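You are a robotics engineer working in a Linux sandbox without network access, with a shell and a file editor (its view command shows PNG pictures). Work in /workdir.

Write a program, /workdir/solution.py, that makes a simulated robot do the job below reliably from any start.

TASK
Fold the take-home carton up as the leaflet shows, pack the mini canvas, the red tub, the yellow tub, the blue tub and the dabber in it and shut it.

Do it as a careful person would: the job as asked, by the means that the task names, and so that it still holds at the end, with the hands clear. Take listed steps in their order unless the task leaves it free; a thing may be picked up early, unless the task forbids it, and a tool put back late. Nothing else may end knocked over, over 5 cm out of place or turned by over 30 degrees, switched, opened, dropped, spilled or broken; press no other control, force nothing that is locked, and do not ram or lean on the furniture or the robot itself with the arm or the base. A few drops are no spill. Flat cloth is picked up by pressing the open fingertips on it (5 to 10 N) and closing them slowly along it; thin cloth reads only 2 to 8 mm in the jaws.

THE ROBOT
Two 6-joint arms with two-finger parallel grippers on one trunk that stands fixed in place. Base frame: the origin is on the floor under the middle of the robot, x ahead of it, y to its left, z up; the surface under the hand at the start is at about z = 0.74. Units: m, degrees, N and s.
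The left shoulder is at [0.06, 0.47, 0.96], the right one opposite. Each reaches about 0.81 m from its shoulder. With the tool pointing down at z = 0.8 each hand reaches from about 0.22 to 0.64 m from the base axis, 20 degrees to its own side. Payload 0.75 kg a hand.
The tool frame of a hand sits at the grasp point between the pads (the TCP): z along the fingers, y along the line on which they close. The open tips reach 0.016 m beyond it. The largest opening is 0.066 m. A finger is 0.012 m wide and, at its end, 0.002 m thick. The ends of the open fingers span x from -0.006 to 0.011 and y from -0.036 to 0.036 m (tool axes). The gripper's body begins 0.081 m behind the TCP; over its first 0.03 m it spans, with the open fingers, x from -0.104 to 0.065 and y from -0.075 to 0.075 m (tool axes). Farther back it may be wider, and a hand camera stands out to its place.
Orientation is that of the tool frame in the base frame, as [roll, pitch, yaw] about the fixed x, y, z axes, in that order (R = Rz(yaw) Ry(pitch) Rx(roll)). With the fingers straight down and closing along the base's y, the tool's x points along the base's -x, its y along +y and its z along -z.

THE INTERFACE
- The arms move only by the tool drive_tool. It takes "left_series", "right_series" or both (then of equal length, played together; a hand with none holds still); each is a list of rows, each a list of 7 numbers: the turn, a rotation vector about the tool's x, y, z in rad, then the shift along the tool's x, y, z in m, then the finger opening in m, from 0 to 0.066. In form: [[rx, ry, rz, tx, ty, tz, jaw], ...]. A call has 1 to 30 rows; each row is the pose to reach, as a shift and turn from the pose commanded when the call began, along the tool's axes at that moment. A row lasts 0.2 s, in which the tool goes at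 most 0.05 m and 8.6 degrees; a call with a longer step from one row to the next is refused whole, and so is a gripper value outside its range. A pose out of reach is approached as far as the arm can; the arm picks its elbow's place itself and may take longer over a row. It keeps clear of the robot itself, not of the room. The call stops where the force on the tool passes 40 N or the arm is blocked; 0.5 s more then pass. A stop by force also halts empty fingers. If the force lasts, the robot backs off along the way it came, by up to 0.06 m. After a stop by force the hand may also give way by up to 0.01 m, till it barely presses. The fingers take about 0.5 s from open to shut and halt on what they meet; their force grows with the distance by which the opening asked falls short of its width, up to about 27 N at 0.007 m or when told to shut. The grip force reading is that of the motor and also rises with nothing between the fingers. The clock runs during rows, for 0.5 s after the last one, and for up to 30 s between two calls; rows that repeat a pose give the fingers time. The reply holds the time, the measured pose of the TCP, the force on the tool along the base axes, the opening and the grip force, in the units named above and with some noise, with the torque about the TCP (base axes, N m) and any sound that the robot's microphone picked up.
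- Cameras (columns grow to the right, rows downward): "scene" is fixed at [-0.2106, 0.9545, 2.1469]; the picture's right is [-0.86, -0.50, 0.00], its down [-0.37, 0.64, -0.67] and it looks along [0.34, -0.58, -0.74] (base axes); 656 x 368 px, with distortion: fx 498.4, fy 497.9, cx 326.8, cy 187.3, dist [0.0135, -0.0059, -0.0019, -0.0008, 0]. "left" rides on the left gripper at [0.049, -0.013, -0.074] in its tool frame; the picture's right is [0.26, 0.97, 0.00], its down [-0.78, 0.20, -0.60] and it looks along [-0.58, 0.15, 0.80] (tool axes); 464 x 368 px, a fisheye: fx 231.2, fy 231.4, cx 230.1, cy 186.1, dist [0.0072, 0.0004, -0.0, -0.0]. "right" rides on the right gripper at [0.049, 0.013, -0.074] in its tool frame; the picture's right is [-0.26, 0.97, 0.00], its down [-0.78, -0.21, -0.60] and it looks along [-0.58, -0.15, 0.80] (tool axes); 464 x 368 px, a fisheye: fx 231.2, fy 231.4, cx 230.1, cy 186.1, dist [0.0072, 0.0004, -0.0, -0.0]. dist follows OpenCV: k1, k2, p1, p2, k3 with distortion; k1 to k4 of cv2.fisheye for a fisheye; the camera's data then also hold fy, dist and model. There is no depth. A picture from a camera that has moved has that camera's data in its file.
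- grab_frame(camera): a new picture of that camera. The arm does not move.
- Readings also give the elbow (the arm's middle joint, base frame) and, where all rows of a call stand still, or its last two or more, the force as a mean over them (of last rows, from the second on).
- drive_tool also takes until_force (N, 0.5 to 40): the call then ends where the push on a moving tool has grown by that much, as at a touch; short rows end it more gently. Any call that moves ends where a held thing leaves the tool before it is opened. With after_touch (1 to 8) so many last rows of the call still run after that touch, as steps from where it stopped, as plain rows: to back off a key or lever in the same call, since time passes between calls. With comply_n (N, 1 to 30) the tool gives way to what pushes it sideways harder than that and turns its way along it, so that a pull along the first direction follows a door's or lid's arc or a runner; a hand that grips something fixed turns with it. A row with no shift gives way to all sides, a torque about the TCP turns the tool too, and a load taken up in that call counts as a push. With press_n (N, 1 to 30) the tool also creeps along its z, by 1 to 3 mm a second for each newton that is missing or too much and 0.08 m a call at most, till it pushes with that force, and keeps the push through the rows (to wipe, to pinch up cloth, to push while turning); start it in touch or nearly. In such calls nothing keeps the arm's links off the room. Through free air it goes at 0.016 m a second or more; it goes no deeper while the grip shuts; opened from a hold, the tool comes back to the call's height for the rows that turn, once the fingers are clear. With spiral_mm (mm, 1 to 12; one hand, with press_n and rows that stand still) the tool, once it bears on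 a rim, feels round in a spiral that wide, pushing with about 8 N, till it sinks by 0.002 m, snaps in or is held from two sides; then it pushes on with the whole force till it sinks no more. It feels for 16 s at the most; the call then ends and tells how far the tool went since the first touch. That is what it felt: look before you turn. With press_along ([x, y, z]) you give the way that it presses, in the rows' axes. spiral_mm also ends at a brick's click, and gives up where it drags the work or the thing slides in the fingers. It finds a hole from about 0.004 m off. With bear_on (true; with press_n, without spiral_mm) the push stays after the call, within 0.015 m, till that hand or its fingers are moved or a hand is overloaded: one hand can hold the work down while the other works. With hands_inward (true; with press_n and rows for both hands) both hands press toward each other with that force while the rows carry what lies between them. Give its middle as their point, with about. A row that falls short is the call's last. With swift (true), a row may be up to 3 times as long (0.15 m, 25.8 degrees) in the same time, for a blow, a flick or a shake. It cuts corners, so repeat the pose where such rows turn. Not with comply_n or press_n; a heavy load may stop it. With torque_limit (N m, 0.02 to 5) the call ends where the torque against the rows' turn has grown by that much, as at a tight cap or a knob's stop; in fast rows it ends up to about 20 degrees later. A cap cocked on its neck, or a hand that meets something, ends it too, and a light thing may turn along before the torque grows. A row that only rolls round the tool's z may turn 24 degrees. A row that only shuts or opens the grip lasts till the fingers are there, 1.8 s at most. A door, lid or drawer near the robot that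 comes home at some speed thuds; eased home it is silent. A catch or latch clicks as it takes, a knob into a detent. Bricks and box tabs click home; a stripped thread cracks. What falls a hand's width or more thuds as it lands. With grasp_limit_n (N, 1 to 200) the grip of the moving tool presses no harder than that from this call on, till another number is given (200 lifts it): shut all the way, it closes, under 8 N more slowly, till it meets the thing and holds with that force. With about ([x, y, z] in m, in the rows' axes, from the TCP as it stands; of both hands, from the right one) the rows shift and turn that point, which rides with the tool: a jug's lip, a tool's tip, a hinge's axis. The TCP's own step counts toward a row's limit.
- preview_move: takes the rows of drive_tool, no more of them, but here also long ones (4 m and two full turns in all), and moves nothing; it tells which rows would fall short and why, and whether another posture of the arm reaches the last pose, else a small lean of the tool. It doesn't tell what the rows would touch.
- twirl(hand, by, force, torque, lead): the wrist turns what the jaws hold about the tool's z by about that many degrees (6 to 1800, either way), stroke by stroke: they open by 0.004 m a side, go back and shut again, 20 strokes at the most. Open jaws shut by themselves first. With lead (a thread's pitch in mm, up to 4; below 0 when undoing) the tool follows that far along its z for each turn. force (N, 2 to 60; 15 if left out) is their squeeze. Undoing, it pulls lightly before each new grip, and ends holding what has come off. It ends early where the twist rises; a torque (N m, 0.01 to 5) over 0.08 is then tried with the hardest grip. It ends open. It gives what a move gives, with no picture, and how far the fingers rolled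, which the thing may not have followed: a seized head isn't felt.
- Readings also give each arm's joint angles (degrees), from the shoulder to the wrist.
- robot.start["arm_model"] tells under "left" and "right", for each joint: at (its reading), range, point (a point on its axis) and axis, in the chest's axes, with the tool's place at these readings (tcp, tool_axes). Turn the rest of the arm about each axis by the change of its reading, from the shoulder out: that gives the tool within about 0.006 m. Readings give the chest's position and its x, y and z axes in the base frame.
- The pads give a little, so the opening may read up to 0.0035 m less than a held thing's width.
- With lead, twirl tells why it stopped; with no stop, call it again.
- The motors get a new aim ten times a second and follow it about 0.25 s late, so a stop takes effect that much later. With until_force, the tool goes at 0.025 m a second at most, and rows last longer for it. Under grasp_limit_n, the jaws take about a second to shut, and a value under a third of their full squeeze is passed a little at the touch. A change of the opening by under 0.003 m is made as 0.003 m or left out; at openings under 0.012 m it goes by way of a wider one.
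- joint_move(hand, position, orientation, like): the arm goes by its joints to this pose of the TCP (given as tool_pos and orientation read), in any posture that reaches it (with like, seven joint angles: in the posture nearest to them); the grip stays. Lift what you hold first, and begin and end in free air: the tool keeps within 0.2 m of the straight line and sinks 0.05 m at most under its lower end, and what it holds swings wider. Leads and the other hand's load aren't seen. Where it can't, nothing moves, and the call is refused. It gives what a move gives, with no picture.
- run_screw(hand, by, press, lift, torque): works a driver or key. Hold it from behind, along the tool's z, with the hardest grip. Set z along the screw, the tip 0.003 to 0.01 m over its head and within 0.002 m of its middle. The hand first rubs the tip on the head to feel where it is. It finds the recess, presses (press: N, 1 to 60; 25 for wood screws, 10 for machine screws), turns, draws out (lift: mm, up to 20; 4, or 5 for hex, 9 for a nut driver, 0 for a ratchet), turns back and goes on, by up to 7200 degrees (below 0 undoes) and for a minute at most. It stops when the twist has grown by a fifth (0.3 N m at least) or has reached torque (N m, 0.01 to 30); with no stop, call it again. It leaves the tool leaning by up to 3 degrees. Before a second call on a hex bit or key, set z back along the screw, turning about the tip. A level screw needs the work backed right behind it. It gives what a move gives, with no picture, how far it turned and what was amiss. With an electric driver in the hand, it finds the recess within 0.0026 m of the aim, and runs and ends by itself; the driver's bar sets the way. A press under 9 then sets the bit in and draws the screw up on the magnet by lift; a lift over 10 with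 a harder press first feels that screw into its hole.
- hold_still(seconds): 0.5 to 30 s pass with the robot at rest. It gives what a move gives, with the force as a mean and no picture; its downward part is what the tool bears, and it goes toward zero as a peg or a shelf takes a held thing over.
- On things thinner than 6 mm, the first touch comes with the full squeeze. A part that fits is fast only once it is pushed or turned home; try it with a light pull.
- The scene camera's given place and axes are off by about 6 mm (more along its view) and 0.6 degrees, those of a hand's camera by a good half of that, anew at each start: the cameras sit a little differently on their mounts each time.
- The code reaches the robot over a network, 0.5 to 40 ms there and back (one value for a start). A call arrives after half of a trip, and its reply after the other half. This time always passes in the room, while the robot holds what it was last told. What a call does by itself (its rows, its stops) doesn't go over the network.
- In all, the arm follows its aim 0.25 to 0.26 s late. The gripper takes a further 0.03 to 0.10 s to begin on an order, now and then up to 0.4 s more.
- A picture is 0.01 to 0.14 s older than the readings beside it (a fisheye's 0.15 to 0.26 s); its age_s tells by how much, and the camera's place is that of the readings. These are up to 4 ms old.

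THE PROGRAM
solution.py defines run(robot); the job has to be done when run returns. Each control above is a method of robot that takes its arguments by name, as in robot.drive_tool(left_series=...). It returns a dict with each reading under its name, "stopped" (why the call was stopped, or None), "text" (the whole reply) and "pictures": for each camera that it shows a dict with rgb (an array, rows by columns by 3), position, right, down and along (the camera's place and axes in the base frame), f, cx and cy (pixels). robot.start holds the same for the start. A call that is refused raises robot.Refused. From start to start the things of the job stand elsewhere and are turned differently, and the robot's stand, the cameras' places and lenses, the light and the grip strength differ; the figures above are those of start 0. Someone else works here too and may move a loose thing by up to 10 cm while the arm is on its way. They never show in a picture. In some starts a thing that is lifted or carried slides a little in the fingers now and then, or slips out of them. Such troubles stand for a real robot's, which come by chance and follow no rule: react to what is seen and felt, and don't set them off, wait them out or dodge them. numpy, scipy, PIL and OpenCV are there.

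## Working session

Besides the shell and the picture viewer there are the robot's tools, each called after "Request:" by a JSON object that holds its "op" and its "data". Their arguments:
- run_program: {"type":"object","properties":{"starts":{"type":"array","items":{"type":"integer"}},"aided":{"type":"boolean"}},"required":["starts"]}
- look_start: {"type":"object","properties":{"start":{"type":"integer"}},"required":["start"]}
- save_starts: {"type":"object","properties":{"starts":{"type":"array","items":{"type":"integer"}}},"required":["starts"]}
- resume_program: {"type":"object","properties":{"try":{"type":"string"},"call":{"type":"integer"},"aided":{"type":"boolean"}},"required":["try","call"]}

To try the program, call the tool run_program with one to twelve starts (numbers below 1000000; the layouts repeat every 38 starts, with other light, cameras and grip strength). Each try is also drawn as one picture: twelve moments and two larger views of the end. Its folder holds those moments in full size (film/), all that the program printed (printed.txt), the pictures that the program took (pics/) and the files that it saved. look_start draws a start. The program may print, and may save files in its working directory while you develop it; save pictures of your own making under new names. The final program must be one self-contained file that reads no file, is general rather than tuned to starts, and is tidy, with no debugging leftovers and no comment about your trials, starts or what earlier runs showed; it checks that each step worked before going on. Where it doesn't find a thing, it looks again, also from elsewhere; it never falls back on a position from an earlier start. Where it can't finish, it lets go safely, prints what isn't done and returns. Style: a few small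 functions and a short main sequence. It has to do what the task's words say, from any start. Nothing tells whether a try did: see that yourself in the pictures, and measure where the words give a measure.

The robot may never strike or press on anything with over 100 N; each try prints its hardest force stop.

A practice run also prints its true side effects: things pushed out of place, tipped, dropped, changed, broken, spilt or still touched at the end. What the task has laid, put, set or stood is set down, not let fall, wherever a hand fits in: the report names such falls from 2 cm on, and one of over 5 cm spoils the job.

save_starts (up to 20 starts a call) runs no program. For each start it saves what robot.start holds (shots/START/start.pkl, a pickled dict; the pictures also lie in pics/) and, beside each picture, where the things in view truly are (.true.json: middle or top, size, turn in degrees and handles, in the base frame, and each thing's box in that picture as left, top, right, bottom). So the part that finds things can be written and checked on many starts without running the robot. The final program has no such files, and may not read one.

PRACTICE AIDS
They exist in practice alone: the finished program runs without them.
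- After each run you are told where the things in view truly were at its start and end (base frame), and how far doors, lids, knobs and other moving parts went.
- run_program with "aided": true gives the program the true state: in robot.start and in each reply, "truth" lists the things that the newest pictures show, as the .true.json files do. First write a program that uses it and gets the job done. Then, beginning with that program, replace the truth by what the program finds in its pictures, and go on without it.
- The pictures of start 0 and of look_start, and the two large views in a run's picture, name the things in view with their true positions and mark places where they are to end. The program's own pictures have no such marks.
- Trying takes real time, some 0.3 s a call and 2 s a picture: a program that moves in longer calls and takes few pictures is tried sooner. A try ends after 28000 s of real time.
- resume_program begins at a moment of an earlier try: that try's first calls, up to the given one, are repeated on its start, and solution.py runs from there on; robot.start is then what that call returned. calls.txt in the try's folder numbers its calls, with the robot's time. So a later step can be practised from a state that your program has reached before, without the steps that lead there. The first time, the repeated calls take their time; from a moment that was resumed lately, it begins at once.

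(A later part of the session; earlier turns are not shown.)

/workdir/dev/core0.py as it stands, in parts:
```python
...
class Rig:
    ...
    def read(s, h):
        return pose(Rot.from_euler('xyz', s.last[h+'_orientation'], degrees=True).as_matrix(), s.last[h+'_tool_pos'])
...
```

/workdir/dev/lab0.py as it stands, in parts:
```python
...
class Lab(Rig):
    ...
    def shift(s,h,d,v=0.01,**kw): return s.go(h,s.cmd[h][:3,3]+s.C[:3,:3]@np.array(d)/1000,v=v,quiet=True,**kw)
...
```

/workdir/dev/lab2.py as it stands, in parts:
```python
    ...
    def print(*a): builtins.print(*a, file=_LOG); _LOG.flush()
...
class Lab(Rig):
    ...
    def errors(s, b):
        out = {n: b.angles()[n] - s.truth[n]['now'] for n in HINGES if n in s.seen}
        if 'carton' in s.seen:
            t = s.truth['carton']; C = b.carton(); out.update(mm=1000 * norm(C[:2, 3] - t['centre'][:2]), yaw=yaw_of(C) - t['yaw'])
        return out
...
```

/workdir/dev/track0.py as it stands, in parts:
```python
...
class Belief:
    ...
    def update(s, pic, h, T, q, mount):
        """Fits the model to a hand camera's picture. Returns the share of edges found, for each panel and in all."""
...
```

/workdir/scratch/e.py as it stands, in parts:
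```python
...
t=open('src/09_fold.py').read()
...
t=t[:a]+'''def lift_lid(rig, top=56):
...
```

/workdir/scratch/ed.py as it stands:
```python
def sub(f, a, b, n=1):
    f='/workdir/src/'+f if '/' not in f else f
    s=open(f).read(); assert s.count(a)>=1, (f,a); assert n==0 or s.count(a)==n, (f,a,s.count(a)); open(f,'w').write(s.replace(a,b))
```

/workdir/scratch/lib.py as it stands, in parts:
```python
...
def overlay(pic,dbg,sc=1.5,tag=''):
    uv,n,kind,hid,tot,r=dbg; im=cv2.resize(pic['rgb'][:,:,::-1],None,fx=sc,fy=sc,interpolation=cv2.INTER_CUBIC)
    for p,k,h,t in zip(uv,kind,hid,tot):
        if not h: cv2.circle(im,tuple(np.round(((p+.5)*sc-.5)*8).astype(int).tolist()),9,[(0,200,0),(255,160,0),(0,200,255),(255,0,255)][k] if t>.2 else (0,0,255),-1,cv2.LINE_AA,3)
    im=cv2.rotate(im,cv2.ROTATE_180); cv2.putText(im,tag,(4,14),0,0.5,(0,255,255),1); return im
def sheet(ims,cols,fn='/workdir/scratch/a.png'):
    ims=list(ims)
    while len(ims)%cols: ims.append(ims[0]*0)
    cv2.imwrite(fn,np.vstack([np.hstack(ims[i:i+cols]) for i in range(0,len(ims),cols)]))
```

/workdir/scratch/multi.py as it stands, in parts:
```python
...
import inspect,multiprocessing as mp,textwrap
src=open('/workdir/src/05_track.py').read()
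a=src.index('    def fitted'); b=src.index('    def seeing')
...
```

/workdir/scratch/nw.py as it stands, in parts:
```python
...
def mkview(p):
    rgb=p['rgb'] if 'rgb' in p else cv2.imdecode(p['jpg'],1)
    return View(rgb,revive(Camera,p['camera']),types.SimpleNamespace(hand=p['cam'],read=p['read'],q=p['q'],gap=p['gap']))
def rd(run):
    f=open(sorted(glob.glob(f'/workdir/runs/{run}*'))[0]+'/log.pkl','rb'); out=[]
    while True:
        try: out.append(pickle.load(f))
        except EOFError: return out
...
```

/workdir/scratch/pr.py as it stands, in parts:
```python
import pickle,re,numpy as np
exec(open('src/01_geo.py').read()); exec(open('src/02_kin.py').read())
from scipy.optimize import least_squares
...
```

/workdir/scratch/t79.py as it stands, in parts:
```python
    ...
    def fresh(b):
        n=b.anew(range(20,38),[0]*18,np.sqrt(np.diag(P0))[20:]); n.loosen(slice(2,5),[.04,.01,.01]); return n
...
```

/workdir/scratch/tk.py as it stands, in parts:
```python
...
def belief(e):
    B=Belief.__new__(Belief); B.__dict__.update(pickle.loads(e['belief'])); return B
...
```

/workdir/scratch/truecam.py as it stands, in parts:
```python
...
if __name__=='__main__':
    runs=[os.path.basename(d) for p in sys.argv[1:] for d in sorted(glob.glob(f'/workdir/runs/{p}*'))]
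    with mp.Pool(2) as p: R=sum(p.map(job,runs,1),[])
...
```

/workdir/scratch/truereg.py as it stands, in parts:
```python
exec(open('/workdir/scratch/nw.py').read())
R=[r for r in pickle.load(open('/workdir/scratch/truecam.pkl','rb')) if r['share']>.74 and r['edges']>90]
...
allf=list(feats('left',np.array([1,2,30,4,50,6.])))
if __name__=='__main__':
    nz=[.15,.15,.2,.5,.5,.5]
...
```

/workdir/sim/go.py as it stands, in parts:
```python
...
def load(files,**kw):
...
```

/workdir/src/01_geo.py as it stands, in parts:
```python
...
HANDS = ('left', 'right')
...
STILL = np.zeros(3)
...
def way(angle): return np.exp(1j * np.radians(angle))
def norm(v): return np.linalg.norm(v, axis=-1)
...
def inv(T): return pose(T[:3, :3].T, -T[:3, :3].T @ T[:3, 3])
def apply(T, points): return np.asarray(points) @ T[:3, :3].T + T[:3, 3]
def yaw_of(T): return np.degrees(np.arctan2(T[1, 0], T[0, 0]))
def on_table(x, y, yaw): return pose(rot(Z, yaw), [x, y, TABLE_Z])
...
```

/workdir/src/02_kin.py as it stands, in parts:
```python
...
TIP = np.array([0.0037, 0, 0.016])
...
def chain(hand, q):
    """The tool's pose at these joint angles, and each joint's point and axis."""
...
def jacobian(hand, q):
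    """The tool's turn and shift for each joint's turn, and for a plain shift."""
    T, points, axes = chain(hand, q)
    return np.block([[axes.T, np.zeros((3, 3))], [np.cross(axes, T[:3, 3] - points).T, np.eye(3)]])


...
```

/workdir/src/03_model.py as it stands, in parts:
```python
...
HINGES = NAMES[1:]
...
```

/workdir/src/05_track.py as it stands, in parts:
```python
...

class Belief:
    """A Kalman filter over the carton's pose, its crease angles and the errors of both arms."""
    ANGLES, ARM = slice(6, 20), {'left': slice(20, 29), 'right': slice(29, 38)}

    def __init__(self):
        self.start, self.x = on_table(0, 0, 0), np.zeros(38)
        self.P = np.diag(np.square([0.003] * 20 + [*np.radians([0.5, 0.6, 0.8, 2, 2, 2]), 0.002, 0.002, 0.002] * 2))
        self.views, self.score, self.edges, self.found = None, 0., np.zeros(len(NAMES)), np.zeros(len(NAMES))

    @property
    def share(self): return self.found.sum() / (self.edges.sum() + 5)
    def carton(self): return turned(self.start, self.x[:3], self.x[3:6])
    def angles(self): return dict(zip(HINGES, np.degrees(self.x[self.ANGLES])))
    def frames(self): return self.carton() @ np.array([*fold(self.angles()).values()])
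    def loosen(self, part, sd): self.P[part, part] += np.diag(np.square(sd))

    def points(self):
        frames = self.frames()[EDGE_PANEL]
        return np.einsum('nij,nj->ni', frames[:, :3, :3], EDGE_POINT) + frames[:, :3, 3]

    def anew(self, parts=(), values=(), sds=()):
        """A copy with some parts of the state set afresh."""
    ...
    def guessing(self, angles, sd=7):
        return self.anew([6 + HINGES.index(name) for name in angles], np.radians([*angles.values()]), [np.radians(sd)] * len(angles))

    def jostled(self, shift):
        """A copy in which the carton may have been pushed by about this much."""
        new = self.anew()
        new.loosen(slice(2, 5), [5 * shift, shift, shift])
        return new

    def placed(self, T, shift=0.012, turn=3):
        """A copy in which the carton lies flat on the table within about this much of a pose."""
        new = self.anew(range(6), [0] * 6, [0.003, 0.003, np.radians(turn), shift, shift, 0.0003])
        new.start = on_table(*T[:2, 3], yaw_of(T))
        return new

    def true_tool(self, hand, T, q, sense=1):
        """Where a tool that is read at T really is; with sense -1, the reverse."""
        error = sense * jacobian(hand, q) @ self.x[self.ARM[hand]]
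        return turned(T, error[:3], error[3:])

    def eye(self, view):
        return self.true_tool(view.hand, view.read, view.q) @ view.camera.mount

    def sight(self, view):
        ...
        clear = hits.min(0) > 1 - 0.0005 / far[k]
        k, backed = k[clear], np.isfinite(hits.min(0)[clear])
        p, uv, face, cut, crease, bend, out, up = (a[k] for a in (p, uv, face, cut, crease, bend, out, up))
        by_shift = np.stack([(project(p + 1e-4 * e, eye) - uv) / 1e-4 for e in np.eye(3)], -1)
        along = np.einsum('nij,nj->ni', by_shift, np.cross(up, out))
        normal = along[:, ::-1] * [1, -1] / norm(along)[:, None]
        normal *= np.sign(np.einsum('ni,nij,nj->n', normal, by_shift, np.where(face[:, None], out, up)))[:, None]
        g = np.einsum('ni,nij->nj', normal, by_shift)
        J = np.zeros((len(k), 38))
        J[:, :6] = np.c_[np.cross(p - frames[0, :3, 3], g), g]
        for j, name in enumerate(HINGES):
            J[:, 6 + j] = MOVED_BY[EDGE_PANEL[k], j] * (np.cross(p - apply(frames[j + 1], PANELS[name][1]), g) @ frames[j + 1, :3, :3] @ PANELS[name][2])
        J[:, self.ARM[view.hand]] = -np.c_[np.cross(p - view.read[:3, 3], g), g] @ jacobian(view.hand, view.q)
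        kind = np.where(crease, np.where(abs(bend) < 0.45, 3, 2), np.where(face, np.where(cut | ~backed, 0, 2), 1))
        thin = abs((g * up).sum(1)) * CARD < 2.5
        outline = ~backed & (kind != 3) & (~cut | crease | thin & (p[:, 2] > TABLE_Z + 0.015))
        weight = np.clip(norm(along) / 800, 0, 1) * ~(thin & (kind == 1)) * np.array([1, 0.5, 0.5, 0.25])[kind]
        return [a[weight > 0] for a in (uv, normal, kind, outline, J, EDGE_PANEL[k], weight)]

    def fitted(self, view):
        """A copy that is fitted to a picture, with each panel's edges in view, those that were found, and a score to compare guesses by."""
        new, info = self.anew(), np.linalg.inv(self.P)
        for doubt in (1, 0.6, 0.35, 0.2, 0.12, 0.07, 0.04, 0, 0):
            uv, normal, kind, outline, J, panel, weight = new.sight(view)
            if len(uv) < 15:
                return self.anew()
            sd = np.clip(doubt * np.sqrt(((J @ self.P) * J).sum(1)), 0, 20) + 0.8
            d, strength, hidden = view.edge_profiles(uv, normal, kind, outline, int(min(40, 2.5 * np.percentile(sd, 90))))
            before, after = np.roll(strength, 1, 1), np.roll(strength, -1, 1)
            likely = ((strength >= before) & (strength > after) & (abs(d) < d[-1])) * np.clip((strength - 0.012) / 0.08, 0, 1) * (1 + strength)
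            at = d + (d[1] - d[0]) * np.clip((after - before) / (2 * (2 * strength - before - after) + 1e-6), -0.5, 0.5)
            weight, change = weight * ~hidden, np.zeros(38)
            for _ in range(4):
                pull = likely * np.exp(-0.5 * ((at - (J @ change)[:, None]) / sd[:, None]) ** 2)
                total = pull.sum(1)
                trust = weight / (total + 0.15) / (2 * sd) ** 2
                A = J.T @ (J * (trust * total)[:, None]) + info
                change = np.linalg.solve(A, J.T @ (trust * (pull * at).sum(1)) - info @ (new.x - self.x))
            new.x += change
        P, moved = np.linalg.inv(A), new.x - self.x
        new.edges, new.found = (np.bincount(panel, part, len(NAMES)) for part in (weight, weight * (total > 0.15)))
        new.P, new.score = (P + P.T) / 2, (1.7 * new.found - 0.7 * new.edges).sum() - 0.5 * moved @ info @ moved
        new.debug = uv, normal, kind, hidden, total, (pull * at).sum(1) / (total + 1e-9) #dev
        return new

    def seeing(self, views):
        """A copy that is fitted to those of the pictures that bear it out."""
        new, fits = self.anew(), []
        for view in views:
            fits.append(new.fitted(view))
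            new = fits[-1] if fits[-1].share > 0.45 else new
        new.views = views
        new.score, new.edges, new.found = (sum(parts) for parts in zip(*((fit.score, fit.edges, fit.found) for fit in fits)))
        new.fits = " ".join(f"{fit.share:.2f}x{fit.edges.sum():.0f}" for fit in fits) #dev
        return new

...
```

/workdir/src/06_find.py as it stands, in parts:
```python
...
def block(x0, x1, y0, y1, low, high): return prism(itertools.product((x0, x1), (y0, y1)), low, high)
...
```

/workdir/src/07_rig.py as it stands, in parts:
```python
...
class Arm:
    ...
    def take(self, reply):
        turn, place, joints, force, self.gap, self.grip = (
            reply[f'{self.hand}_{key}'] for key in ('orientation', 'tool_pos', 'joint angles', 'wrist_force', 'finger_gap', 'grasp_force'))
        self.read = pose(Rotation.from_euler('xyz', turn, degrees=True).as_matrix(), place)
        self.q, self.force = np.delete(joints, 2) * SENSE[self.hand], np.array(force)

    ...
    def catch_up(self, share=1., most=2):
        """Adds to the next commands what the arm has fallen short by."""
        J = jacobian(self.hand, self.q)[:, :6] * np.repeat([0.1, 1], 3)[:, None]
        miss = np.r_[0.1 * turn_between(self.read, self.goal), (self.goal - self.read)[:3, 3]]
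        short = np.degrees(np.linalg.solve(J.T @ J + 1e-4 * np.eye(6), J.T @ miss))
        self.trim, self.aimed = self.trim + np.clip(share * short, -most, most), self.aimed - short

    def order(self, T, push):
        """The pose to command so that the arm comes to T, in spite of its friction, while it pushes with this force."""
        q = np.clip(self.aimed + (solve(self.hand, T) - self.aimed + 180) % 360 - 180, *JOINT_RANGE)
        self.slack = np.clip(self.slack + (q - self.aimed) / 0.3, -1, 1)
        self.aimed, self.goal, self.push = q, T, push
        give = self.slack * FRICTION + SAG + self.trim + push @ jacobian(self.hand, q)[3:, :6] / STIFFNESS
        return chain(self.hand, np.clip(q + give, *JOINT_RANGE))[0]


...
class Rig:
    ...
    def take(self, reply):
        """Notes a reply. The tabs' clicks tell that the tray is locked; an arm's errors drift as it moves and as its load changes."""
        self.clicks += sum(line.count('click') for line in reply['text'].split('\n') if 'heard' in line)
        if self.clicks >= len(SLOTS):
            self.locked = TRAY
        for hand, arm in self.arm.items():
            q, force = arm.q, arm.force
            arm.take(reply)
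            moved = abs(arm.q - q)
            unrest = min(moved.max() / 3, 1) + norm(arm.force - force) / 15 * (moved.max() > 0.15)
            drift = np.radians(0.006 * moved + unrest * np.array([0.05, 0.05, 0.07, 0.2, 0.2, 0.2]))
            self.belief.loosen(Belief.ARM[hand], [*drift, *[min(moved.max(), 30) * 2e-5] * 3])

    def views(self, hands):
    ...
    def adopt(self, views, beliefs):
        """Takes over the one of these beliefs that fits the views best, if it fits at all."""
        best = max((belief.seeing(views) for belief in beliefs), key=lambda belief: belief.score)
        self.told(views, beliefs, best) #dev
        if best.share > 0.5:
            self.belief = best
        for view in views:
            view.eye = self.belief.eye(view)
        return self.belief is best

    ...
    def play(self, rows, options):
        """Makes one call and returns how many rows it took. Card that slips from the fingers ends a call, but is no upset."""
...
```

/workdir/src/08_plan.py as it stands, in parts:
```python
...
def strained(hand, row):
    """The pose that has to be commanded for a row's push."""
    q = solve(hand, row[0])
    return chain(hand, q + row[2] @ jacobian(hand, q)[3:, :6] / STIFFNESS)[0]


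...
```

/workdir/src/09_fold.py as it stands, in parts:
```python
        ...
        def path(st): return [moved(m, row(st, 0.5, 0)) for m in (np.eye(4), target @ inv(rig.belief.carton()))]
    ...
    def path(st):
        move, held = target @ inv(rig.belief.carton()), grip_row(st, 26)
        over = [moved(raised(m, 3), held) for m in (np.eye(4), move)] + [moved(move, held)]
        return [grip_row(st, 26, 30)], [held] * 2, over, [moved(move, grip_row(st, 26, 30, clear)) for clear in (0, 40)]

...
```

```bash
cd /workdir; cat src/06_find.py src/10_pack.py
```

```text
# ---------------------------------------------------------------- Finding things by their colours

# By how much redder (a), yellower (b) and brighter (v) than the table they are, in logarithms.
COLOURS = dict(table=lambda a, b, v: (abs(a) < .035) & (abs(b) < .08) & (v < .3),
               card=lambda a, b, v: ((a > .04) | (v > .3)) & (a < .18) & (abs(b) < .16),
               board=lambda a, b, v: (a > .2) & (a < .55) & (b > .08) & (b < .65),
               wood=lambda a, b, v: (a > .2) & (a < .55) & (b > .15) & (b < .65) & (v > -.36),
               dark=lambda a, b, v: (a < .2) & (abs(b) < .25) & (v < -.45),
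               red=lambda a, b, v: a > .62,
               yellow=lambda a, b, v: (a > -.02) & (a < .5) & (b > .45) & (b > .3 + 1.1 * a),
               blue=lambda a, b, v: (a < .12) & (b < -.33),
               sky=lambda a, b, v: (a < .06) & (b < -.09 + np.clip(v, 0, .13)) & (b > -.42) & (v > -.2),
               grass=lambda a, b, v: (a < .17) & (b > .35))


def prism(outline, low, high): return np.array([(x, y, z) for x, y in outline for z in (low, high)]) / 1000
def block(x0, x1, y0, y1, low, high): return prism(itertools.product((x0, x1), (y0, y1)), low, high)
def carton_shape(angles): return [('card', apply(F, prism(PANELS[name][3] * 1000, 0, CARD * 1000))) for name, F in fold(angles).items()]


TUB = prism([(18 * cosd(a), 18 * sind(a)) for a in range(0, 360, 30)], 0, 20)
BOARD = block(-120, 120, -45, 45, 0, 6)
BOARD_HULL = hull(BOARD[::2, :2])
SHAPES = {'mini canvas': [('sky', block(-35, 35, 4, 25, 16, 16)), ('grass', block(-35, 35, -25, 2, 16, 16))],
          'red tub': [('red', TUB)], 'yellow tub': [('yellow', TUB)], 'blue tub': [('blue', TUB)],
          'dabber': [('wood', block(-45, 24, -7.5, 7.5, 8.5, 8.5)), ('dark', block(26, 45, -8, 8, 8.5, 8.5))]}


def table_tint(views):
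    """The table's colour in one camera: the greener of the plain greys ahead."""
    ahead, found = np.array([*itertools.product(np.arange(0.36, 0.75, 0.006), np.arange(-0.6, 0.6, 0.006), [TABLE_Z])]), []
    for view in views:
        uv = view.camera.project(ahead, view.eye)
        u, v = uv[norm(uv - view.camera.centre) < 175].astype(int).T
        colour = cv2.blur(view.log, (3, 3))[v, u]
        colour = colour[(colour.min(1) > 4.2) & (np.ptp(colour, axis=1) < 0.4)]
        green = colour[:, 1] - colour[:, 0]
        found.append(colour[green.argsort()[int(0.6 * len(green)):]])
    colour = np.vstack(found)
    return np.median(colour - colour.mean(1, keepdims=True), 0)


def evidence(view, colour):
    """For each pixel 1 where it has this colour, -1 where it has another and 0 where that can't be told."""
    c = cv2.GaussianBlur(view.log, (0, 0), 0.8) - view.camera.tint
    a, b, v = c[..., 0] - c[..., 1], c[..., 1] - c[..., 2], c.mean(2)
    table = COLOURS['table'](a, b, 0) & (view.blind == 0) & (view.rgb.max(2) < 240)
    v = v - np.median(v[table] if table.sum() > 2000 else v[view.blind == 0] - 0.3)
    unknown = (view.fingers > 0) | COLOURS['dark'](a, b, v + 0.25) & (colour != 'dark')
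    return np.where(unknown, 0, 2. * COLOURS[colour](a, b, v) - 1).astype(np.float32)


def plan_view(view, colour, centre, cells, size):
    """The evidence for a colour as it falls on the level plane through centre; rows run along x."""
    k = np.arange(-cells, cells + 1) * size
    uv = view.camera.project(centre + np.stack(np.broadcast_arrays(k[:, None], k, 0.), -1), view.eye).astype(np.float32)
    return cv2.remap(evidence(view, colour), uv[..., 0], uv[..., 1], cv2.INTER_LINEAR)


def find(views, shape, near, reach, yaws, size):
    """Where on the level of near a shape's coloured parts match these views best: a score of up to 1, and the pose."""
    points, colours = np.vstack([part for _, part in shape]), {colour for colour, _ in shape}
    centre, cells = near + Z * np.median(points[:, 2]), int(reach / size)
    half = int((norm(points[:, :2]).max() + 0.6 * np.ptp(points[:, 2])) / size) + 8
    plans, best = [{colour: plan_view(view, colour, centre, cells + half, size) for colour in colours} for view in views], (-np.inf, None)
    for yaw in yaws:
        sums = dict.fromkeys(colours, 0)
        for view, plan in zip(views, plans):
            eye, masks = view.eye[:3, 3], {colour: np.zeros((2 * half + 1,) * 2, np.float32) for colour in colours}
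            for colour, part in shape:
                rays = part @ rot(Z, yaw).T + near - eye
                cast = (eye - centre + rays * (centre[2] - eye[2]) / np.minimum(rays[:, 2:], -0.02)) / size + half
                cv2.fillConvexPoly(masks[colour], cv2.convexHull((cast[:, 1::-1] * 16).astype(np.int32)), 1, shift=4)
            whole = np.max([*masks.values()], 0)
            around = cv2.dilate(whole, np.ones((11, 11))) - whole
            for colour, mask in masks.items():
                sums[colour] += np.array([cv2.matchTemplate(seen, area / (area.sum() + 1e-3), cv2.TM_CCORR)
                                          for area in (mask, around) for seen in (np.maximum(plan[colour], 0), abs(plan[colour]))])
        each = [hit / (seen + 0.15) - (spilt + 0.05) / (seen_around + 0.1) for hit, seen, spilt, seen_around in sums.values()]
        score = (np.mean(each, 0) + np.min(each, 0)) / 2
        if score.max() > best[0]:
            i, j = np.unravel_index(score.argmax(), score.shape)
            best = score.max(), pose(rot(Z, yaw), near + size * np.array([i - cells, j - cells, 0]))
    return best


def table_edge(views):
    """How far ahead the table begins."""
    rows = sum(plan_view(view, 'table', np.array([0.3, 0, TABLE_Z]), 125, 0.004) for view in views).sum(1)
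    return 0.3 + (np.convolve(rows, [1] * 6 + [-1] * 6, 'same')[90:150].argmax() - 35.5) * 0.004


# ---------------------------------------------------------------- Packing

# Each thing's place in the carton (x, y, turn), and its width between the jaws, which close along its y.
PLACES = {'mini canvas': (-35, -39, 0, 50), 'red tub': (1, 19, 90, 36), 'yellow tub': (-42, 57, 90, 36),
          'blue tub': (43, 57, 90, 36), 'dabber': (48, -28, 90, 17)}
STATIONS = [(0.32, 0.40, 0.98), (0.28, 0.2, 1.02), (0.42, 0.32, 0.97), (0.36, 0.12, 1.04)]
CONVINCING = 0.3
Load = collections.namedtuple('Load', 'name lean taken_at')


def views_from(rig, station):
    x, y, z = station
    rig.travel({hand: pose(downward(Y), [x, 0, z] + y * OUTWARD[hand]) for hand in HANDS})
    return rig.views(HANDS)


def in_carton(rig, T):
    return abs(apply(inv(rig.belief.carton()), T[:3, 3])[:2]).max() < 0.094


def packed(rig, name):
    return name in rig.inside


def note(rig, name, score, T):
    """Keeps the place of a thing that has been made out; that of a packed one in the carton's frame, so that it moves along."""
    if score > CONVINCING and in_carton(rig, T):
        rig.inside[name] = inv(rig.belief.carton()) @ T
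    elif score > CONVINCING:
        rig.things[name] = T


def sighted(rig, name, view, near, reach, size):
    """How well a thing shows near a place, and its pose on whatever it lies on."""
    view.eye = rig.belief.eye(view)
    score, T = find([view], SHAPES[name], near, reach, [0] if 'tub' in name else range(0, 360, 6), size)
    on_board = rig.off_boards(np.array([[*T[:2, 3], 0]])) < 5
    T[2, 3] = TABLE_Z + (CARD if in_carton(rig, T) else 0.006 * on_board)
    print(f' sighted {name} {score:.2f}', T[:3, 3].round(4), round(yaw_of(T)), rig.really(name, view)) #dev
    return score, T


def search(rig, name):
    """Looks for all missing things, from one station after another and more and more widely, till this one is found."""
    yield GOOD
    for station in STATIONS * 2:
        views = views_from(rig, station)
        rig.adopt(views, [rig.belief])
        areas = [(view, [0.48, 0, 0.746] + side * OUTWARD[view.hand]) for view in views for side in (0.41, 0.1)[:1 + (station[1] < 0.35)]]
        for thing in [thing for thing in PLACES if thing not in rig.things and not packed(rig, thing)]:
            note(rig, thing, *max((sighted(rig, thing, view, near, 0.26, 0.0025) for view, near in areas), key=lambda found: found[0]))
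        if name in rig.things or packed(rig, name):
            return
    raise GaveUp(f'the {name} is nowhere to be seen')


def follow(rig, name, hand, reach, size):
    """Looks for a thing where it was last seen, and forgets that place if it has gone."""
    note(rig, name, *sighted(rig, name, rig.views([hand])[0], rig.things.pop(name)[:3, 3], reach, size))
    return name in rig.things


def grasp_at(rig, hand, name, T, lean, turns=(0, 180), clear_of=()):
    """The best of the tool's poses round a thing that lies at T, after its score."""
    R, panels, options = rot(Y, lean) @ downward(Y), rig.belief.frames(), []
    for turn in turns:
        G = T @ pose(rot(Z, turn), STILL) @ pose(R, (0.0145 if 'tub' in name else 0.0115) * Z - R @ [0.003, 0, 0.007])
        apart = min((1000 * norm((fingertips(G, OPEN) - thing[:3, 3])[:, :2]).min() - 28 for thing in clear_of), default=99)
        score = min(ease(hand, [(G,), (raised(G, 65),)]), rig.room(hand, G, panels) / 2, apart / 2)
        options.append((score - abs(solve(hand, G)[5] - rig.arm[hand].q[5]) / 60, G))
    return max(options, key=lambda option: option[0])


def taking(rig, hand, name, lean):
    others = [T for thing, T in rig.things.items() if thing != name]
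    return grasp_at(rig, hand, name, rig.things[name], lean, range(0, 360, 20 if 'tub' in name else 180), others)


def nook(rig, name):
    """A thing's place in the carton, moved off the things that have come to lie near it, and further once it has been blocked."""
    def extent(thing, T): return apply(T, np.vstack([part for _, part in SHAPES[thing]])) @ ways.T

    (x, y, turn, _), ways = PLACES[name], np.array([[cosd(a), sind(a), 0] for a in range(0, 360, 15)])
    T = pose(rot(Z, turn), [x / 1000, y / 1000, CARD])
    for thing, there in rig.inside.items():
        apart = extent(name, T).min(0) - extent(thing, there).max(0)
        T = shifted(T, ways[apart.argmax()] * np.clip(0.6 * (0.018 + 0.014 * rig.tried['blocked'] - apart.max()), 0, 0.016))
    return rig.belief.carton() @ pose(T[:3, :3], np.clip(T[:3, 3], [-0.046, -0.039, 0], [0.05, 0.063, CARD]))


def putting(rig, hand, name, lean):
    return grasp_at(rig, hand, name, nook(rig, name), lean)


def check_grip(arm):
    if not 0.011 < arm.gap < PLACES[arm.load.name][3] / 1000 + 0.005:
        arm.load = None
        raise Upset('nothing is in the jaws')


def pick(rig, name):
    """Homes in on a thing by the hand's camera and lifts it, leaning as the hand will have to in the carton."""
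    options = [(putting(rig, hand, name, lean)[0] - abs(lean) / 10, hand, lean) for hand in HANDS for lean in (0, -15, 15, -27, 27)]
    score, hand, lean = max((min(score, taking(rig, hand, name, lean)[0] + 4), hand, lean) for score, hand, lean in options)
    yield score
    arm, jaw = rig.arm[hand], min(OPEN, PLACES[name][3] / 1000 + 0.024)
    print(f' pick {name} {hand} lean {lean} take {taking(rig, hand, name, lean)[0]:.1f} put {putting(rig, hand, name, lean)[0]:.1f}') #dev
    for height, reach, size, leeway in ((120, 0.13, 0.002, 0.04), (45, 0.04, 0.001, 0.02)):
        was = rig.things[name]
        rig.travel({hand: rig.above(taking(rig, hand, name, lean)[1], height)})
        if not follow(rig, name, hand, reach, size) or norm((rig.things[name] - was)[:3, 3]) > leeway:
            return
    G = raised(taking(rig, hand, name, lean)[1], -1.5 * min(3, rig.tried['missed']))
    rig.enter({hand: (raised(G, 24), jaw, STILL)})
    rig.drive({hand: [(G, jaw, STILL)]}, 0.012)
    rig.state('low', hand) #dev
    if arm.force[2] > 6:  # fingertips that bear on the board would drag it along as they shut
        G = raised(G, 3)
        rig.drive({hand: [(G, jaw, STILL)]})
    rig.tried['missed'] += 1
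    del rig.things[name]
    arm.load = Load(name, lean, G)
    rig.drive({hand: [(G, 0, STILL)] * 2}, grasp_limit_n=14)
    rig.state('grip', hand) #dev
    check_grip(arm)
    rig.drive({hand: [(raised(G, mm), 0, STILL) for mm in (8, 50)]})
    check_grip(arm)


def set_down(rig, hand, G):
    """Lowers what a hand holds till it stands, lets go of it and lifts the hand."""
    arm = rig.arm[hand]
    rig.enter({hand: (raised(G, 26), 0, STILL)})
    rig.drive({hand: [(raised(G, 4), 0, STILL), (raised(G, -1), 0, -1.5 * Z)]}, 0.012)
    rig.state('down', hand) #dev
    check_grip(arm)
    if (rig.tool(hand) - G)[2, 3] > 0.0085 and in_carton(rig, G) and rig.tried['blocked'] < 2:
        rig.tried['blocked'] += 1
        raise Upset(f'the {arm.load.name} has landed on something')
    jaw, arm.load = arm.gap + 0.012, None
    rig.drive({hand: [(raised(G, -1), jaw, -1.5 * Z)] * 2})
    rig.drive({hand: [(raised(G, 10), jaw, STILL), (raised(G, 55), jaw, STILL), (raised(G, 75), OPEN, STILL)]})


def place(rig, hand):
    arm = rig.arm[hand]
    name, lean, _ = arm.load
    yield GOOD
    rig.travel({hand: rig.above(putting(rig, hand, name, lean)[1], 65)})
    check_grip(arm)
    rig.check(other(hand), hand)
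    G = putting(rig, hand, name, lean)[1]
    set_down(rig, hand, G)
    rig.things[name] = on_table(*apply(G, TIP)[:2], 0)
    follow(rig, name, hand, 0.04, 0.0015)


def pack(rig, name):
    """The next action toward having a thing in the carton."""
    for hand, arm in rig.arm.items():
        if arm.load:
            return place(rig, hand)
    return pick(rig, name) if name in rig.things else search(rig, name)
```

```bash
cd /workdir; cp -r src old/src_058; grep -n "jacobian" src/*.py sim/*.py dev/lab2.py | cut -c1-170; cat scratch/ed.py
python3 - <<'EOF'
import sys; sys.path.insert(0,'scratch'); from ed import sub
sub('02_kin.py','''    """The tool's turn and shift for each joint's turn, and for a plain shift."""
    T, points, axes = chain(hand, q)
    return np.block([[axes.T, np.zeros((3, 3))], [np.cross(axes, T[:3, 3] - points).T, np.eye(3)]])
''','''    """The tool's turn and shift for each joint's turn."""
    T, points, axes = chain(hand, q)
    return np.c_[axes, np.cross(axes, T[:3, 3] - points)].T
''')
sub('07_rig.py','jacobian(self.hand, self.q)[:, :6] *','jacobian(self.hand, self.q) *')
sub('07_rig.py','jacobian(self.hand, q)[3:, :6]','jacobian(self.hand, q)[3:]')
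sub('08_plan.py','jacobian(hand, q)[3:, :6]','jacobian(hand, q)[3:]')
sub('05_track.py','''class Belief:
    """A Kalman filter over the carton's pose, its crease angles and the errors of both arms."""
    ANGLES, ARM = slice(6, 20), {'left': slice(20, 29), 'right': slice(29, 38)}

    def __init__(self):
        self.start, self.x = on_table(0, 0, 0), np.zeros(38)
        self.P = np.diag(np.square([0.003] * 20 + [*np.radians([0.5, 0.6, 0.8, 2, 2, 2]), 0.002, 0.002, 0.002] * 2))
''','''# An arm's errors are each joint's play, which changes with every move, each joint's lasting offset, and a lasting shift.
PLAY = np.radians([0.12, 0.12, 0.08, 0.2, 0.3, 0.15])
LASTING = np.r_[np.radians([0.7, 0.5, 0.6, 2.2, 1.6, 2]), 0.0022, 0.0022, 0.002]
DRIFT = 0.015


def by_errors(hand, q):
    """The tool's turn and shift for each of an arm's errors."""
    J = jacobian(hand, q)
    return np.c_[J, J, np.eye(6, 3, -3)]


class Belief:
    """A Kalman filter over the carton's pose, its crease angles and the errors of both arms."""
    ANGLES, ARM = slice(6, 20), {'left': slice(20, 35), 'right': slice(35, 50)}

    def __init__(self):
        self.start, self.x = on_table(0, 0, 0), np.zeros(50)
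        self.P = np.diag(np.square([0.003] * 20 + [*PLAY, *LASTING] * 2))
''')
sub('05_track.py','''    def points(self):
''','''    def stir(self, hand, share):
        """Allows for a move that has changed this share of an arm's play."""
        kept = np.ones_like(self.x)
        kept[self.ARM[hand]][:6] = np.sqrt(1 - share)
        self.x, self.P = self.x * kept, self.P * np.outer(kept, kept)
        self.loosen(self.ARM[hand], np.sqrt(share) * np.r_[PLAY, DRIFT * LASTING])

    def points(self):
''')
sub('05_track.py','sense * jacobian(hand, q) @','sense * by_errors(hand, q) @')
sub('05_track.py','J = np.zeros((len(k), 38))','J = np.zeros((len(k), len(self.x)))')
sub('05_track.py','@ jacobian(view.hand, view.q)','@ by_errors(view.hand, view.q)')
sub('05_track.py','weight * ~hidden, np.zeros(38)','weight * ~hidden, np.zeros_like(self.x)')
sub('05_track.py','''    def fitted(self, view):
        """A copy that is fitted to a picture, with each panel's edges in view, those that were found, and a score to compare guesses by."""
        new, info = self.anew(), np.linalg.inv(self.P)
        for doubt in (1, 0.6, 0.35, 0.2, 0.12, 0.07, 0.04, 0, 0):
''','''    def fitted(self, view, offset=0., doubts=(1, 0.6, 0.35, 0.2)):
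        """A copy that is fitted to a picture, with each panel's edges in view, those that were found, and a score to compare guesses by."""
        new, info = self.anew(), np.linalg.inv(self.P)
        new.x += offset
        for doubt in (*doubts, 0.12, 0.07, 0.04, 0, 0):
''')
sub('05_track.py','''    def seeing(self, views):
        """A copy that is fitted to those of the pictures that bear it out."""
        new, fits = self.anew(), []
        for view in views:
            fits.append(new.fitted(view))
''','''    def refitted(self, view):
        """The card's parallel edges look alike, so a poor fit is tried again with the carton shifted each way."""
        fit = self.fitted(view)
        shifts = [np.r_[STILL, k * axis, np.zeros(44)] for axis in fit.carton().T[:2, :3] for k in (-0.01, 0.01) if fit.share < 0.78]
        return max([fit] + [self.fitted(view, fit.x - self.x + shift, (0.35, 0.2)) for shift in shifts], key=lambda belief: belief.score)

    def seeing(self, views, with_care=False):
        """A copy that is fitted to those of the pictures that bear it out."""
        new, fits = self.anew(), []
        for view in views:
            fits.append(new.refitted(view) if with_care else new.fitted(view))
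''')
sub('07_rig.py','''; an arm's errors drift as it moves and as its load changes."""''','''; an arm's play changes as it moves."""''')
sub('07_rig.py','''            q, force = arm.q, arm.force
            arm.take(reply)
            moved = abs(arm.q - q)
            unrest = min(moved.max() / 3, 1) + norm(arm.force - force) / 15 * (moved.max() > 0.15)
            drift = np.radians(0.006 * moved + unrest * np.array([0.05, 0.05, 0.07, 0.2, 0.2, 0.2]))
            self.belief.loosen(Belief.ARM[hand], [*drift, *[min(moved.max(), 30) * 2e-5] * 3])
''','''            before = arm.q
            arm.take(reply)
            self.belief.stir(hand, min(0.5, abs(arm.q - before).max() / 40))
''')
sub('07_rig.py','''        best = max((belief.seeing(views) for belief in beliefs), key=lambda belief: belief.score)
''','''        likeliest = max(beliefs, key=lambda belief: belief.seeing(views).score) if len(beliefs) > 1 else beliefs[0]
        best = likeliest.seeing(views, with_care=True)
''')
EOF
cat > scratch/replay2.py <<'EOF'
# replays the logged looks of old (38-state) runs through the present filter
exec(open('/workdir/scratch/nw.py').read())
import multiprocessing as mp
def job(args):
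    run,opt=args; globals().update(opt); out=[]; b=Belief(); rng=np.random.default_rng(0); lastn=0; lastq={}; lastC=None
    for e in rd(run):
        if e['tag']!='look' or 'carton' not in e['truth']: continue
        if e['n']==lastn: continue
        views=[mkview(p) for p in e['pics']]; t=e['truth']['carton']; TC=on_table(*t['centre'][:2],t['yaw'])
        known={n:e['truth'][n]['now'] for n in HINGES if n in e['truth']}
        L=min(e['beliefs'],key=lambda d:sum(abs(np.degrees(d['x'][6+HINGES.index(n)])-v) for n,v in known.items()))
        for h in HANDS:
            for _ in range(min(e['n']-lastn-len(views),25)): b.stir(h,.2)
        lastn=e['n']; P=L['P']; fresh=lambda i: np.count_nonzero(P[i])==1
        if lastC is None or norm((TC-lastC)[:3,3])>.02 or abs(yaw_of(TC)-yaw_of(lastC))>8: b=b.placed(on_table(*t['centre'][:2]+rng.normal(0,.004,2),t['yaw']+rng.normal(0,1.5)))
        elif fresh(3): b=b.placed(b.carton(),P[3,3]**.5)
        else: b=b.jostled(.002 if P[2,2]**.5<.018 else P[2,2]**.5/5)
        idx=[i for i in range(6,20) if fresh(i)]; b=b.anew(idx,L['x'][idx],np.sqrt(np.diag(P))[idx])
        wrong={n:v for n,v in known.items() if abs(b.angles()[n]-v)>25}; b=b.guessing(wrong,5)
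        F=b.seeing(views,opt.get('care',True)); 
        def rel(B,v): return apply(inv(B.carton())@B.true_tool(v.hand,v.read,v.q),TIP)
        def arm(B,v): return apply(B.true_tool(v.hand,v.read,v.q),TIP)
        out.append(dict(run=run,n=e['n'],doing=e['doing'],share=F.share,fits=F.fits,found=F.found.sum(),edges=F.edges.sum(),mm=1000*norm((F.carton()-TC)[:2,3]),yaw=yaw_of(F.carton())-t['yaw'],
            jump=max(1000*norm(arm(F,v)-arm(b,v)) for v in views),ang=[abs(F.angles()[n]-v) for n,v in known.items()],flat=t['tilt']==0 and t['centre'][2]<.7415))
        if F.share>.5: b=F; lastC=TC
    return out
if __name__=='__main__':
    runs=[os.path.basename(d) for p in sys.argv[1].split(',') for d in sorted(glob.glob(f'/workdir/runs/{p}*'))]
    for o in sys.argv[2:]:
        opt=eval(f'dict({o})')
        with mp.Pool(2) as p: R=sum(p.map(job,[(r,opt) for r in runs],1),[])
        pickle.dump(R,open('/workdir/scratch/replay2.pkl','wb'))
        sh=np.array([r['share'] for r in R]); mm=np.array([r['mm'] for r in R if r['flat']]); j=np.array([r['jump'] for r in R if r['n']>30]); a=np.concatenate([r['ang'] for r in R])
        print(o,len(R),'share mean %.4f <.75: %d <.65: %d'%(sh.mean(),(sh<.75).sum(),(sh<.65).sum()),'mm',np.percentile(mm,[50,90,99]).round(1),'jump',np.percentile(j,[50,90,99]).round(1),'ang %.2f >8: %d'%(np.minimum(a,10).mean(),(a>8).sum()),flush=True)
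EOF
time python3 scratch/replay2.py 058_start23,058_start25,057_start76,057_start79 "care=True" "care=False"
```

```text
src/02_kin.py:42:def jacobian(hand, q):
src/05_track.py:49:        error = sense * jacobian(hand, q) @ self.x[self.ARM[hand]]
src/05_track.py:82:        J[:, self.ARM[view.hand]] = -np.c_[np.cross(p - view.read[:3, 3], g), g] @ jacobian(view.hand, view.q)
src/07_rig.py:34:        J = jacobian(self.hand, self.q)[:, :6] * np.repeat([0.1, 1], 3)[:, None]
src/07_rig.py:44:        give = self.slack * FRICTION + SAG + self.trim + push @ jacobian(self.hand, q)[3:, :6] / STIFFNESS
src/08_plan.py:51:    return chain(hand, q + row[2] @ jacobian(hand, q)[3:, :6] / STIFFNESS)[0]
def sub(f, a, b, n=1):
    f='/workdir/src/'+f if '/' not in f else f
    s=open(f).read(); assert s.count(a)>=1, (f,a); assert n==0 or s.count(a)==n, (f,a,s.count(a)); open(f,'w').write(s.replace(a,b))
care=True 530 share mean 0.8133 <.75: 92 <.65: 43 mm [ 5.9  9.4 12. ] jump [0.8 1.9 3.3] ang 1.63 >8: 237
care=False 530 share mean 0.8122 <.75: 87 <.65: 46 mm [ 6.   9.  11.7] jump [0.8 1.8 2.9] ang 1.63 >8: 235
real	1m36.403s
user	2m45.509s
sys	0m0.440s
```

```bash
cd /workdir; python3 - <<'EOF'
import pickle,re,numpy as np
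R=pickle.load(open('scratch/replay2.pkl','rb'))
old={}
for run in {r['run'] for r in R}:
    for l in open(f'runs/{run}/log.txt'):
        m=re.match(r' see (\d+) (\w+) ([\d.]+) (.*)',l)
        if m: old[run,int(m[1])]=(float(m[3]),m[4])
sh=np.array([(r['share'],old[r['run'],r['n']][0]) for r in R]); print(sh.mean(0),(sh<.75).sum(0),(sh<.65).sum(0))
for r in R:
    o=old[r['run'],r['n']]
    if abs(o[0]-r['share'])>.08: print(r['run'],r['n'],r['doing'],'%.2f'%r['share'],r['fits'],'mm%.0f'%r['mm'],'| old',o)
for run in sorted({r['run'] for r in R}): print(run,[round(r['mm']) for r in R if r['run']==run][::4])
EOF
```

```text
[0.81220065 0.82675472] [87 62] [46 17]
058_start23 594 raise_back 0.66 0.56x173 0.66x358 mm6 | old (0.83, '0.83x278 0.83x456 top+9 inner-9 mm+7')
058_start23 600 lift_lid 0.36 0.36x27 mm6 | old (0.8, '0.80x156 top+9 inner-9 flap+5')
058_start23 628 raise_back 0.58 0.44x189 0.58x377 mm6 | old (0.84, '0.83x253 0.84x426 top+9 inner-10')
058_start23 631 lift_lid 0.75 0.55x28 0.75x130 mm3 | old (0.88, '0.85x162 0.88x257 top+9 inner-10')
058_start23 634 lift_lid 0.52 0.52x27 mm4 | old (0.84, '0.84x159 top+9 inner-10')
058_start23 663 raise_back 0.59 0.43x140 0.59x320 mm4 | old (0.86, '0.86x214 0.86x392 top+9 inner-9 mm+9')
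058_start23 669 lift_lid 0.62 0.62x28 mm2 | old (0.81, '0.81x152 top+9 inner-9 flap+4')
058_start23 698 raise_back 0.58 0.48x253 0.58x443 mm4 | old (0.83, '0.85x276 0.83x445 top+9 inner-10')
058_start23 701 lift_lid 0.60 0.23x27 0.60x230 mm4 | old (0.71, '0.55x135 0.71x345 top+8 inner-10 flap+5 mm+7')
058_start23 705 lift_lid 0.41 0.41x27 mm4 | old (0.77, '0.77x144 top+8 inner-10 flap+6')
058_start23 735 raise_back 0.60 0.45x198 0.60x390 mm7 | old (0.83, '0.83x243 0.83x427 top+9 inner-9')
058_start23 738 lift_lid 0.77 0.36x27 0.77x119 mm8 | old (0.68, '0.58x137 0.68x232 top+9 inner-9 flap+5')
058_start23 741 lift_lid 0.36 0.36x27 mm7 | old (0.7, '0.70x131 top+9 inner-9 flap+5')
058_start23 769 raise_back 0.57 0.41x185 0.57x392 mm6 | old (0.84, '0.84x218 0.84x389 top+8 inner-10')
058_start23 772 lift_lid 0.68 0.39x26 0.68x151 mm5 | old (0.85, '0.78x151 0.85x247 top+8 inner-10 flap+5')
058_start23 775 lift_lid 0.41 0.41x26 mm5 | old (0.8, '0.80x150 top+8 inner-10 flap+5')
058_start23 804 raise_back 0.55 0.36x217 0.55x407 mm7 | old (0.81, '0.81x218 0.81x404 top+11 inner-7')
058_start23 807 lift_lid 0.62 0.43x27 0.62x241 mm4 | old (0.84, '0.85x166 0.84x414 top+11 inner-7')
058_start23 810 lift_lid 0.00 0.00x0 mm4 | old (0.86, '0.86x160 top+11 inner-7')
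058_start23 839 raise_back 0.57 0.46x249 0.57x434 mm3 | old (0.83, '0.84x253 0.83x432 top+9 inner-9')
058_start23 845 lift_lid 0.38 0.38x27 mm3 | old (0.77, '0.77x149 top+9 inner-9 flap+6')
058_start23 873 raise_back 0.65 0.56x236 0.65x421 mm6 | old (0.84, '0.85x259 0.84x428 top+9 inner-10')
058_start23 876 lift_lid 0.59 0.38x26 0.59x238 mm5 | old (0.82, '0.81x155 0.82x370 top+8 inner-10 flap+5')
058_start23 879 lift_lid 0.40 0.40x26 mm5 | old (0.85, '0.85x153 top+8 inner-10 flap+5')
058_start23 907 raise_back 0.57 0.44x253 0.57x439 mm6 | old (0.84, '0.85x255 0.84x434 top+9 inner-9 mm+8')
058_start25 413 carry 0.81 0.29x38 0.81x243 mm7 | old (0.92, '0.89x44 0.92x252 top+9 inner-7 mm+8')
058_start25 569 raise_back 0.65 0.53x202 0.65x400 mm8 | old (0.81, '0.81x304 0.81x502 top+10 inner-6 mm+9')
058_start25 572 search 0.60 0.00x2 0.60x63 mm8 | old (0.78, '0.55x6 0.78x64 top+11 inner-6 mm+10')
058_start25 666 shut 0.61 0.61x301 0.41x43 mm6 | old (0.73, '0.69x238 0.73x470 top+10 inner-6 flap+4 mm+14')
058_start25 678 shut 0.53 0.29x51 0.53x215 mm18 | old (0.8, '0.78x48 0.80x199 top+5 flap+6 mm+7')
058_start25 687 shut 0.58 0.40x57 0.58x206 mm20 | old (0.76, '0.80x46 0.76x195 top+4 flap-4 mm+8')
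058_start25 935 shut 0.89 0.76x37 0.89x200 mm8 | old (0.8, '0.78x36 0.80x200 flap+73')
058_start25 969 shut 0.85 0.75x33 0.85x230 mm7 | old (0.77, '0.74x33 0.77x225 flap+72 bearL-4 mm+8')
058_start25 988 carry 0.82 0.82x147 mm5 | old (0.71, '0.71x94 flap+71 bearL-4 mm+13')
058_start25 996 carry 0.83 0.00x0 0.83x172 mm5 | old (0.63, '0.00x0 0.63x101 flap+71 mm+9')
057_start76 314 roll_front 0.81 0.86x143 0.81x236 mm7 | old (0.73, '0.85x147 0.73x269 top+9 inner-7 mm+9')
057_start76 541 raise_back 0.60 0.51x230 0.60x412 mm7 | old (0.83, '0.87x304 0.83x493 top+10 inner-6 mm+11')
057_start76 604 search 0.52 0.37x157 0.52x278 mm9 | old (0.74, '0.78x194 0.74x326 top+10 inner-6 flap+4 mm+15')
057_start76 643 shut 0.58 0.58x277 0.35x46 mm8 | old (0.75, '0.66x251 0.75x487 top+10 inner-6 flap+4 mm+14')
057_start76 686 shut 0.74 0.73x118 0.74x284 mm8 | old (0.84, '0.83x116 0.84x287 top+8 inner-7 back+4 lid-7 flap-17 bearL+7 bearR+8 mm+24')
057_start79 487 lay 0.77 0.77x148 mm5 | old (0.64, '0.64x148 bearL+4 wingR-4 mm+10')
057_start79 501 carry 0.76 0.76x95 mm5 | old (0.67, '0.67x98 top+6 inner-5 mm+8')
057_start79 703 lay 0.85 0.85x126 mm6 | old (0.65, '0.65x106 flap+6 wingL-4 bearR+4')
057_start79 724 carry 0.59 0.67x66 0.59x262 mm8 | old (0.79, '0.66x64 0.79x259 top+6 inner-5')
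057_start79 774 raise_back 0.65 0.27x61 0.65x174 mm7 | old (0.41, '0.41x356 0.30x114 top+7 inner-4 lid+31')
057_start79 777 raise_back 0.22 0.22x43 mm7 | old (0.34, '0.34x185 top+7 inner-4 lid+32 mm+15')
057_start79 784 raise_back 0.51 0.29x115 0.51x268 mm6 | old (0.75, '0.69x109 0.75x258 top+6 inner-5 lid+30')
057_start79 787 raise_back 0.50 0.33x209 0.50x322 mm6 | old (0.67, '0.60x198 0.67x311 top+7 inner-4 lid+29')
057_start79 790 raise_back 0.32 0.32x220 mm8 | old (0.57, '0.57x208 top+7 lid+29')
057_start79 801 raise_back 0.58 0.40x141 0.58x283 mm5 | old (0.83, '0.86x248 0.83x385 top+4 inner-7')
057_start79 806 raise_back 0.59 0.59x32 mm9 | old (0.71, '0.71x196 inner-6 flap+4 mm+7')
057_start79 817 raise_back 0.57 0.43x261 0.57x406 mm9 | old (0.72, '0.68x295 0.72x440 top+5 inner-5 mm+13')
057_start79 860 place 0.76 0.66x51 0.76x195 mm4 | old (0.65, '0.47x51 0.65x154 top+5 inner-5 back+5 bearR-4 mm+23')
057_start79 878 place 0.77 0.71x56 0.77x216 mm4 | old (0.51, '0.50x56 0.51x215 top+5 back+5 wingL-5 mm+20 yaw-4')
057_start79 896 place 0.76 0.66x60 0.76x187 mm4 | old (0.3, '0.30x206 0.15x141 top+5 inner-5 back+5 bearL+5 mm+19')
057_start79 918 pick 0.87 0.87x131 0.87x271 mm6 | old (0.74, '0.88x130 0.74x275 top+5 inner-4 mm+21')
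057_start79 926 place 0.88 0.87x123 0.88x255 mm6 | old (0.75, '0.87x120 0.75x258 top+5 inner-4 mm+22')
057_start79 950 shut 0.74 0.71x208 0.74x416 mm5 | old (0.47, '0.47x355 0.22x158 top+5 inner-4 flap+4 mm+8')
057_start79 962 shut 0.62 0.67x38 0.62x321 mm6 | old (0.41, '0.14x55 0.41x264 top-5 inner+6 back+30 lid+31 bearL+8 bearR+4 mm+92')
057_start79 972 shut 0.79 0.74x233 0.79x360 mm6 | old (0.49, '0.49x291 0.20x89 top-5 inner+6 lid-8 wingR-5 mm+12')
057_start79 1045 shut 0.64 0.72x50 0.64x206 mm9 | old (0.77, '0.78x44 0.77x208 top-4 flap+7 wingR-7 mm+10')
057_start76 [3, 6, 8, 9, 8, 8, 9, 7, 8, 10, 8, 8, 7, 9, 8, 8, 10, 6, 8, 10, 7, 8, 11, 8]
057_start79 [6, 5, 5, 3, 6, 4, 2, 4, 3, 4, 4, 4, 4, 4, 5, 5, 6, 7, 8, 5, 3, 5, 3, 3, 4, 7, 3, 6, 8, 3, 9, 6, 9, 6, 4, 7, 6, 5, 9]
058_start23 [0, 2, 2, 3, 4, 4, 3, 4, 3, 2, 2, 5, 3, 4, 3, 3, 4, 4, 4, 2, 3, 4, 6, 3, 4, 4, 4, 4, 7, 4, 5, 7, 3, 3, 6, 4]
058_start25 [8, 8, 6, 6, 8, 6, 6, 6, 6, 6, 6, 6, 6, 6, 6, 6, 7, 6, 7, 7, 7, 4, 6, 6, 6, 6, 3, 6, 9, 7, 6, 8, 7, 5, 9]
```

```bash
cd /workdir; cat > scratch/t26.py <<'EOF'
src_=open('/workdir/scratch/replay2.py').read().split("if __name__")[0]
src_=src_.replace("        if F.share>.5: b=F","        if e['n'] in WANT:\n            print(e['n'],F.fits,{n:(round(F.angles()[n]),round(b.angles()[n]),known.get(n)) for n in HINGES},views[0].q,np.degrees(F.x[:2]),np.degrees(F.x[20:32]).round(1),np.degrees(F.x[35:47]).round(1))\n            for v in views: IMS.append(overlay(v,F.fitted(v),str(e['n'])))\n            if e['n']==max(WANT): return\n        if F.share>.5: b=F")
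exec(src_)
WANT=[int(a) for a in sys.argv[2:]]; IMS=[]
job((sys.argv[1],{})); sheet(IMS,3)
EOF
python3 scratch/t26.py 058_start23 594 600 628
```

```text
594 0.58x171 0.67x357 {'front': (90, 90, 89.5), 'top': (90, 90, 80.4), 'inner': (90, 90, 98.6), 'back': (50, 46, None), 'lid': (2, 2, None), 'flap': (63, 64, None), 'sideL': (89, 90, 88.8), 'fearL': (90, 90, 89.6), 'bearL': (100, 97, 95.8), 'wingL': (94, 94, None), 'sideR': (88, 90, 88.8), 'fearR': (90, 90, 89.6), 'bearR': (97, 97, 96.4), 'wingR': (96, 96, None)} [-22.6   5.6 102.5 -39.9  64.3  -6.1] [ 0.01468225 -0.00374057] [ 0.1  0.   0.   0.2 -0.1 -0.  -0.2  0.3 -0.1  1.  -1.6  0.1] [-0.  -0.   0.   0.   0.   0.  -0.1  0.3 -0.7 -0.3  0.2 -0.9]
600 0.39x27 {'front': (90, 90, 89.5), 'top': (90, 90, 80.4), 'inner': (89, 89, 98.6), 'back': (50, 50, None), 'lid': (3, 3, None), 'flap': (63, 63, 51.5), 'sideL': (89, 89, 88.8), 'fearL': (90, 90, 89.6), 'bearL': (100, 100, 95.8), 'wingL': (94, 94, None), 'sideR': (88, 88, 88.8), 'fearR': (90, 90, 89.6), 'bearR': (96, 96, None), 'wingR': (96, 96, None)} [-14.1  17.5 123.7 -59.9  38.   32.6] [-0.00246827  0.00517918] [ 0.1  0.   0.   0.1 -0.1 -0.  -0.2  0.3 -0.1  1.  -1.6  0.1] [-0.  -0.   0.   0.  -0.   0.  -0.1  0.3 -0.7 -0.3  0.1 -0.9]
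628 0.46x254 0.58x437 {'front': (91, 90, 89.5), 'top': (89, 90, 80.4), 'inner': (89, 90, 98.6), 'back': (48, 46, None), 'lid': (0, 2, None), 'flap': (52, 54, None), 'sideL': (90, 90, 88.7), 'fearL': (90, 90, 89.6), 'bearL': (99, 97, 95.8), 'wingL': (96, 95, None), 'sideR': (89, 90, 88.7), 'fearR': (90, 90, 89.6), 'bearR': (98, 97, 96.4), 'wingR': (96, 96, None)} [-21.4   9.1  98.  -40.6  73.7  -4.5] [ 0.09673441 -0.05633602] [ 0.1  0.1  0.   0.4  0.1  0.  -0.2  0.3 -0.1  1.2 -1.6  0.2] [-0.  -0.   0.  -0.2  0.4 -0.1 -0.1  0.3 -0.7 -0.4  0.2 -0.9]
```

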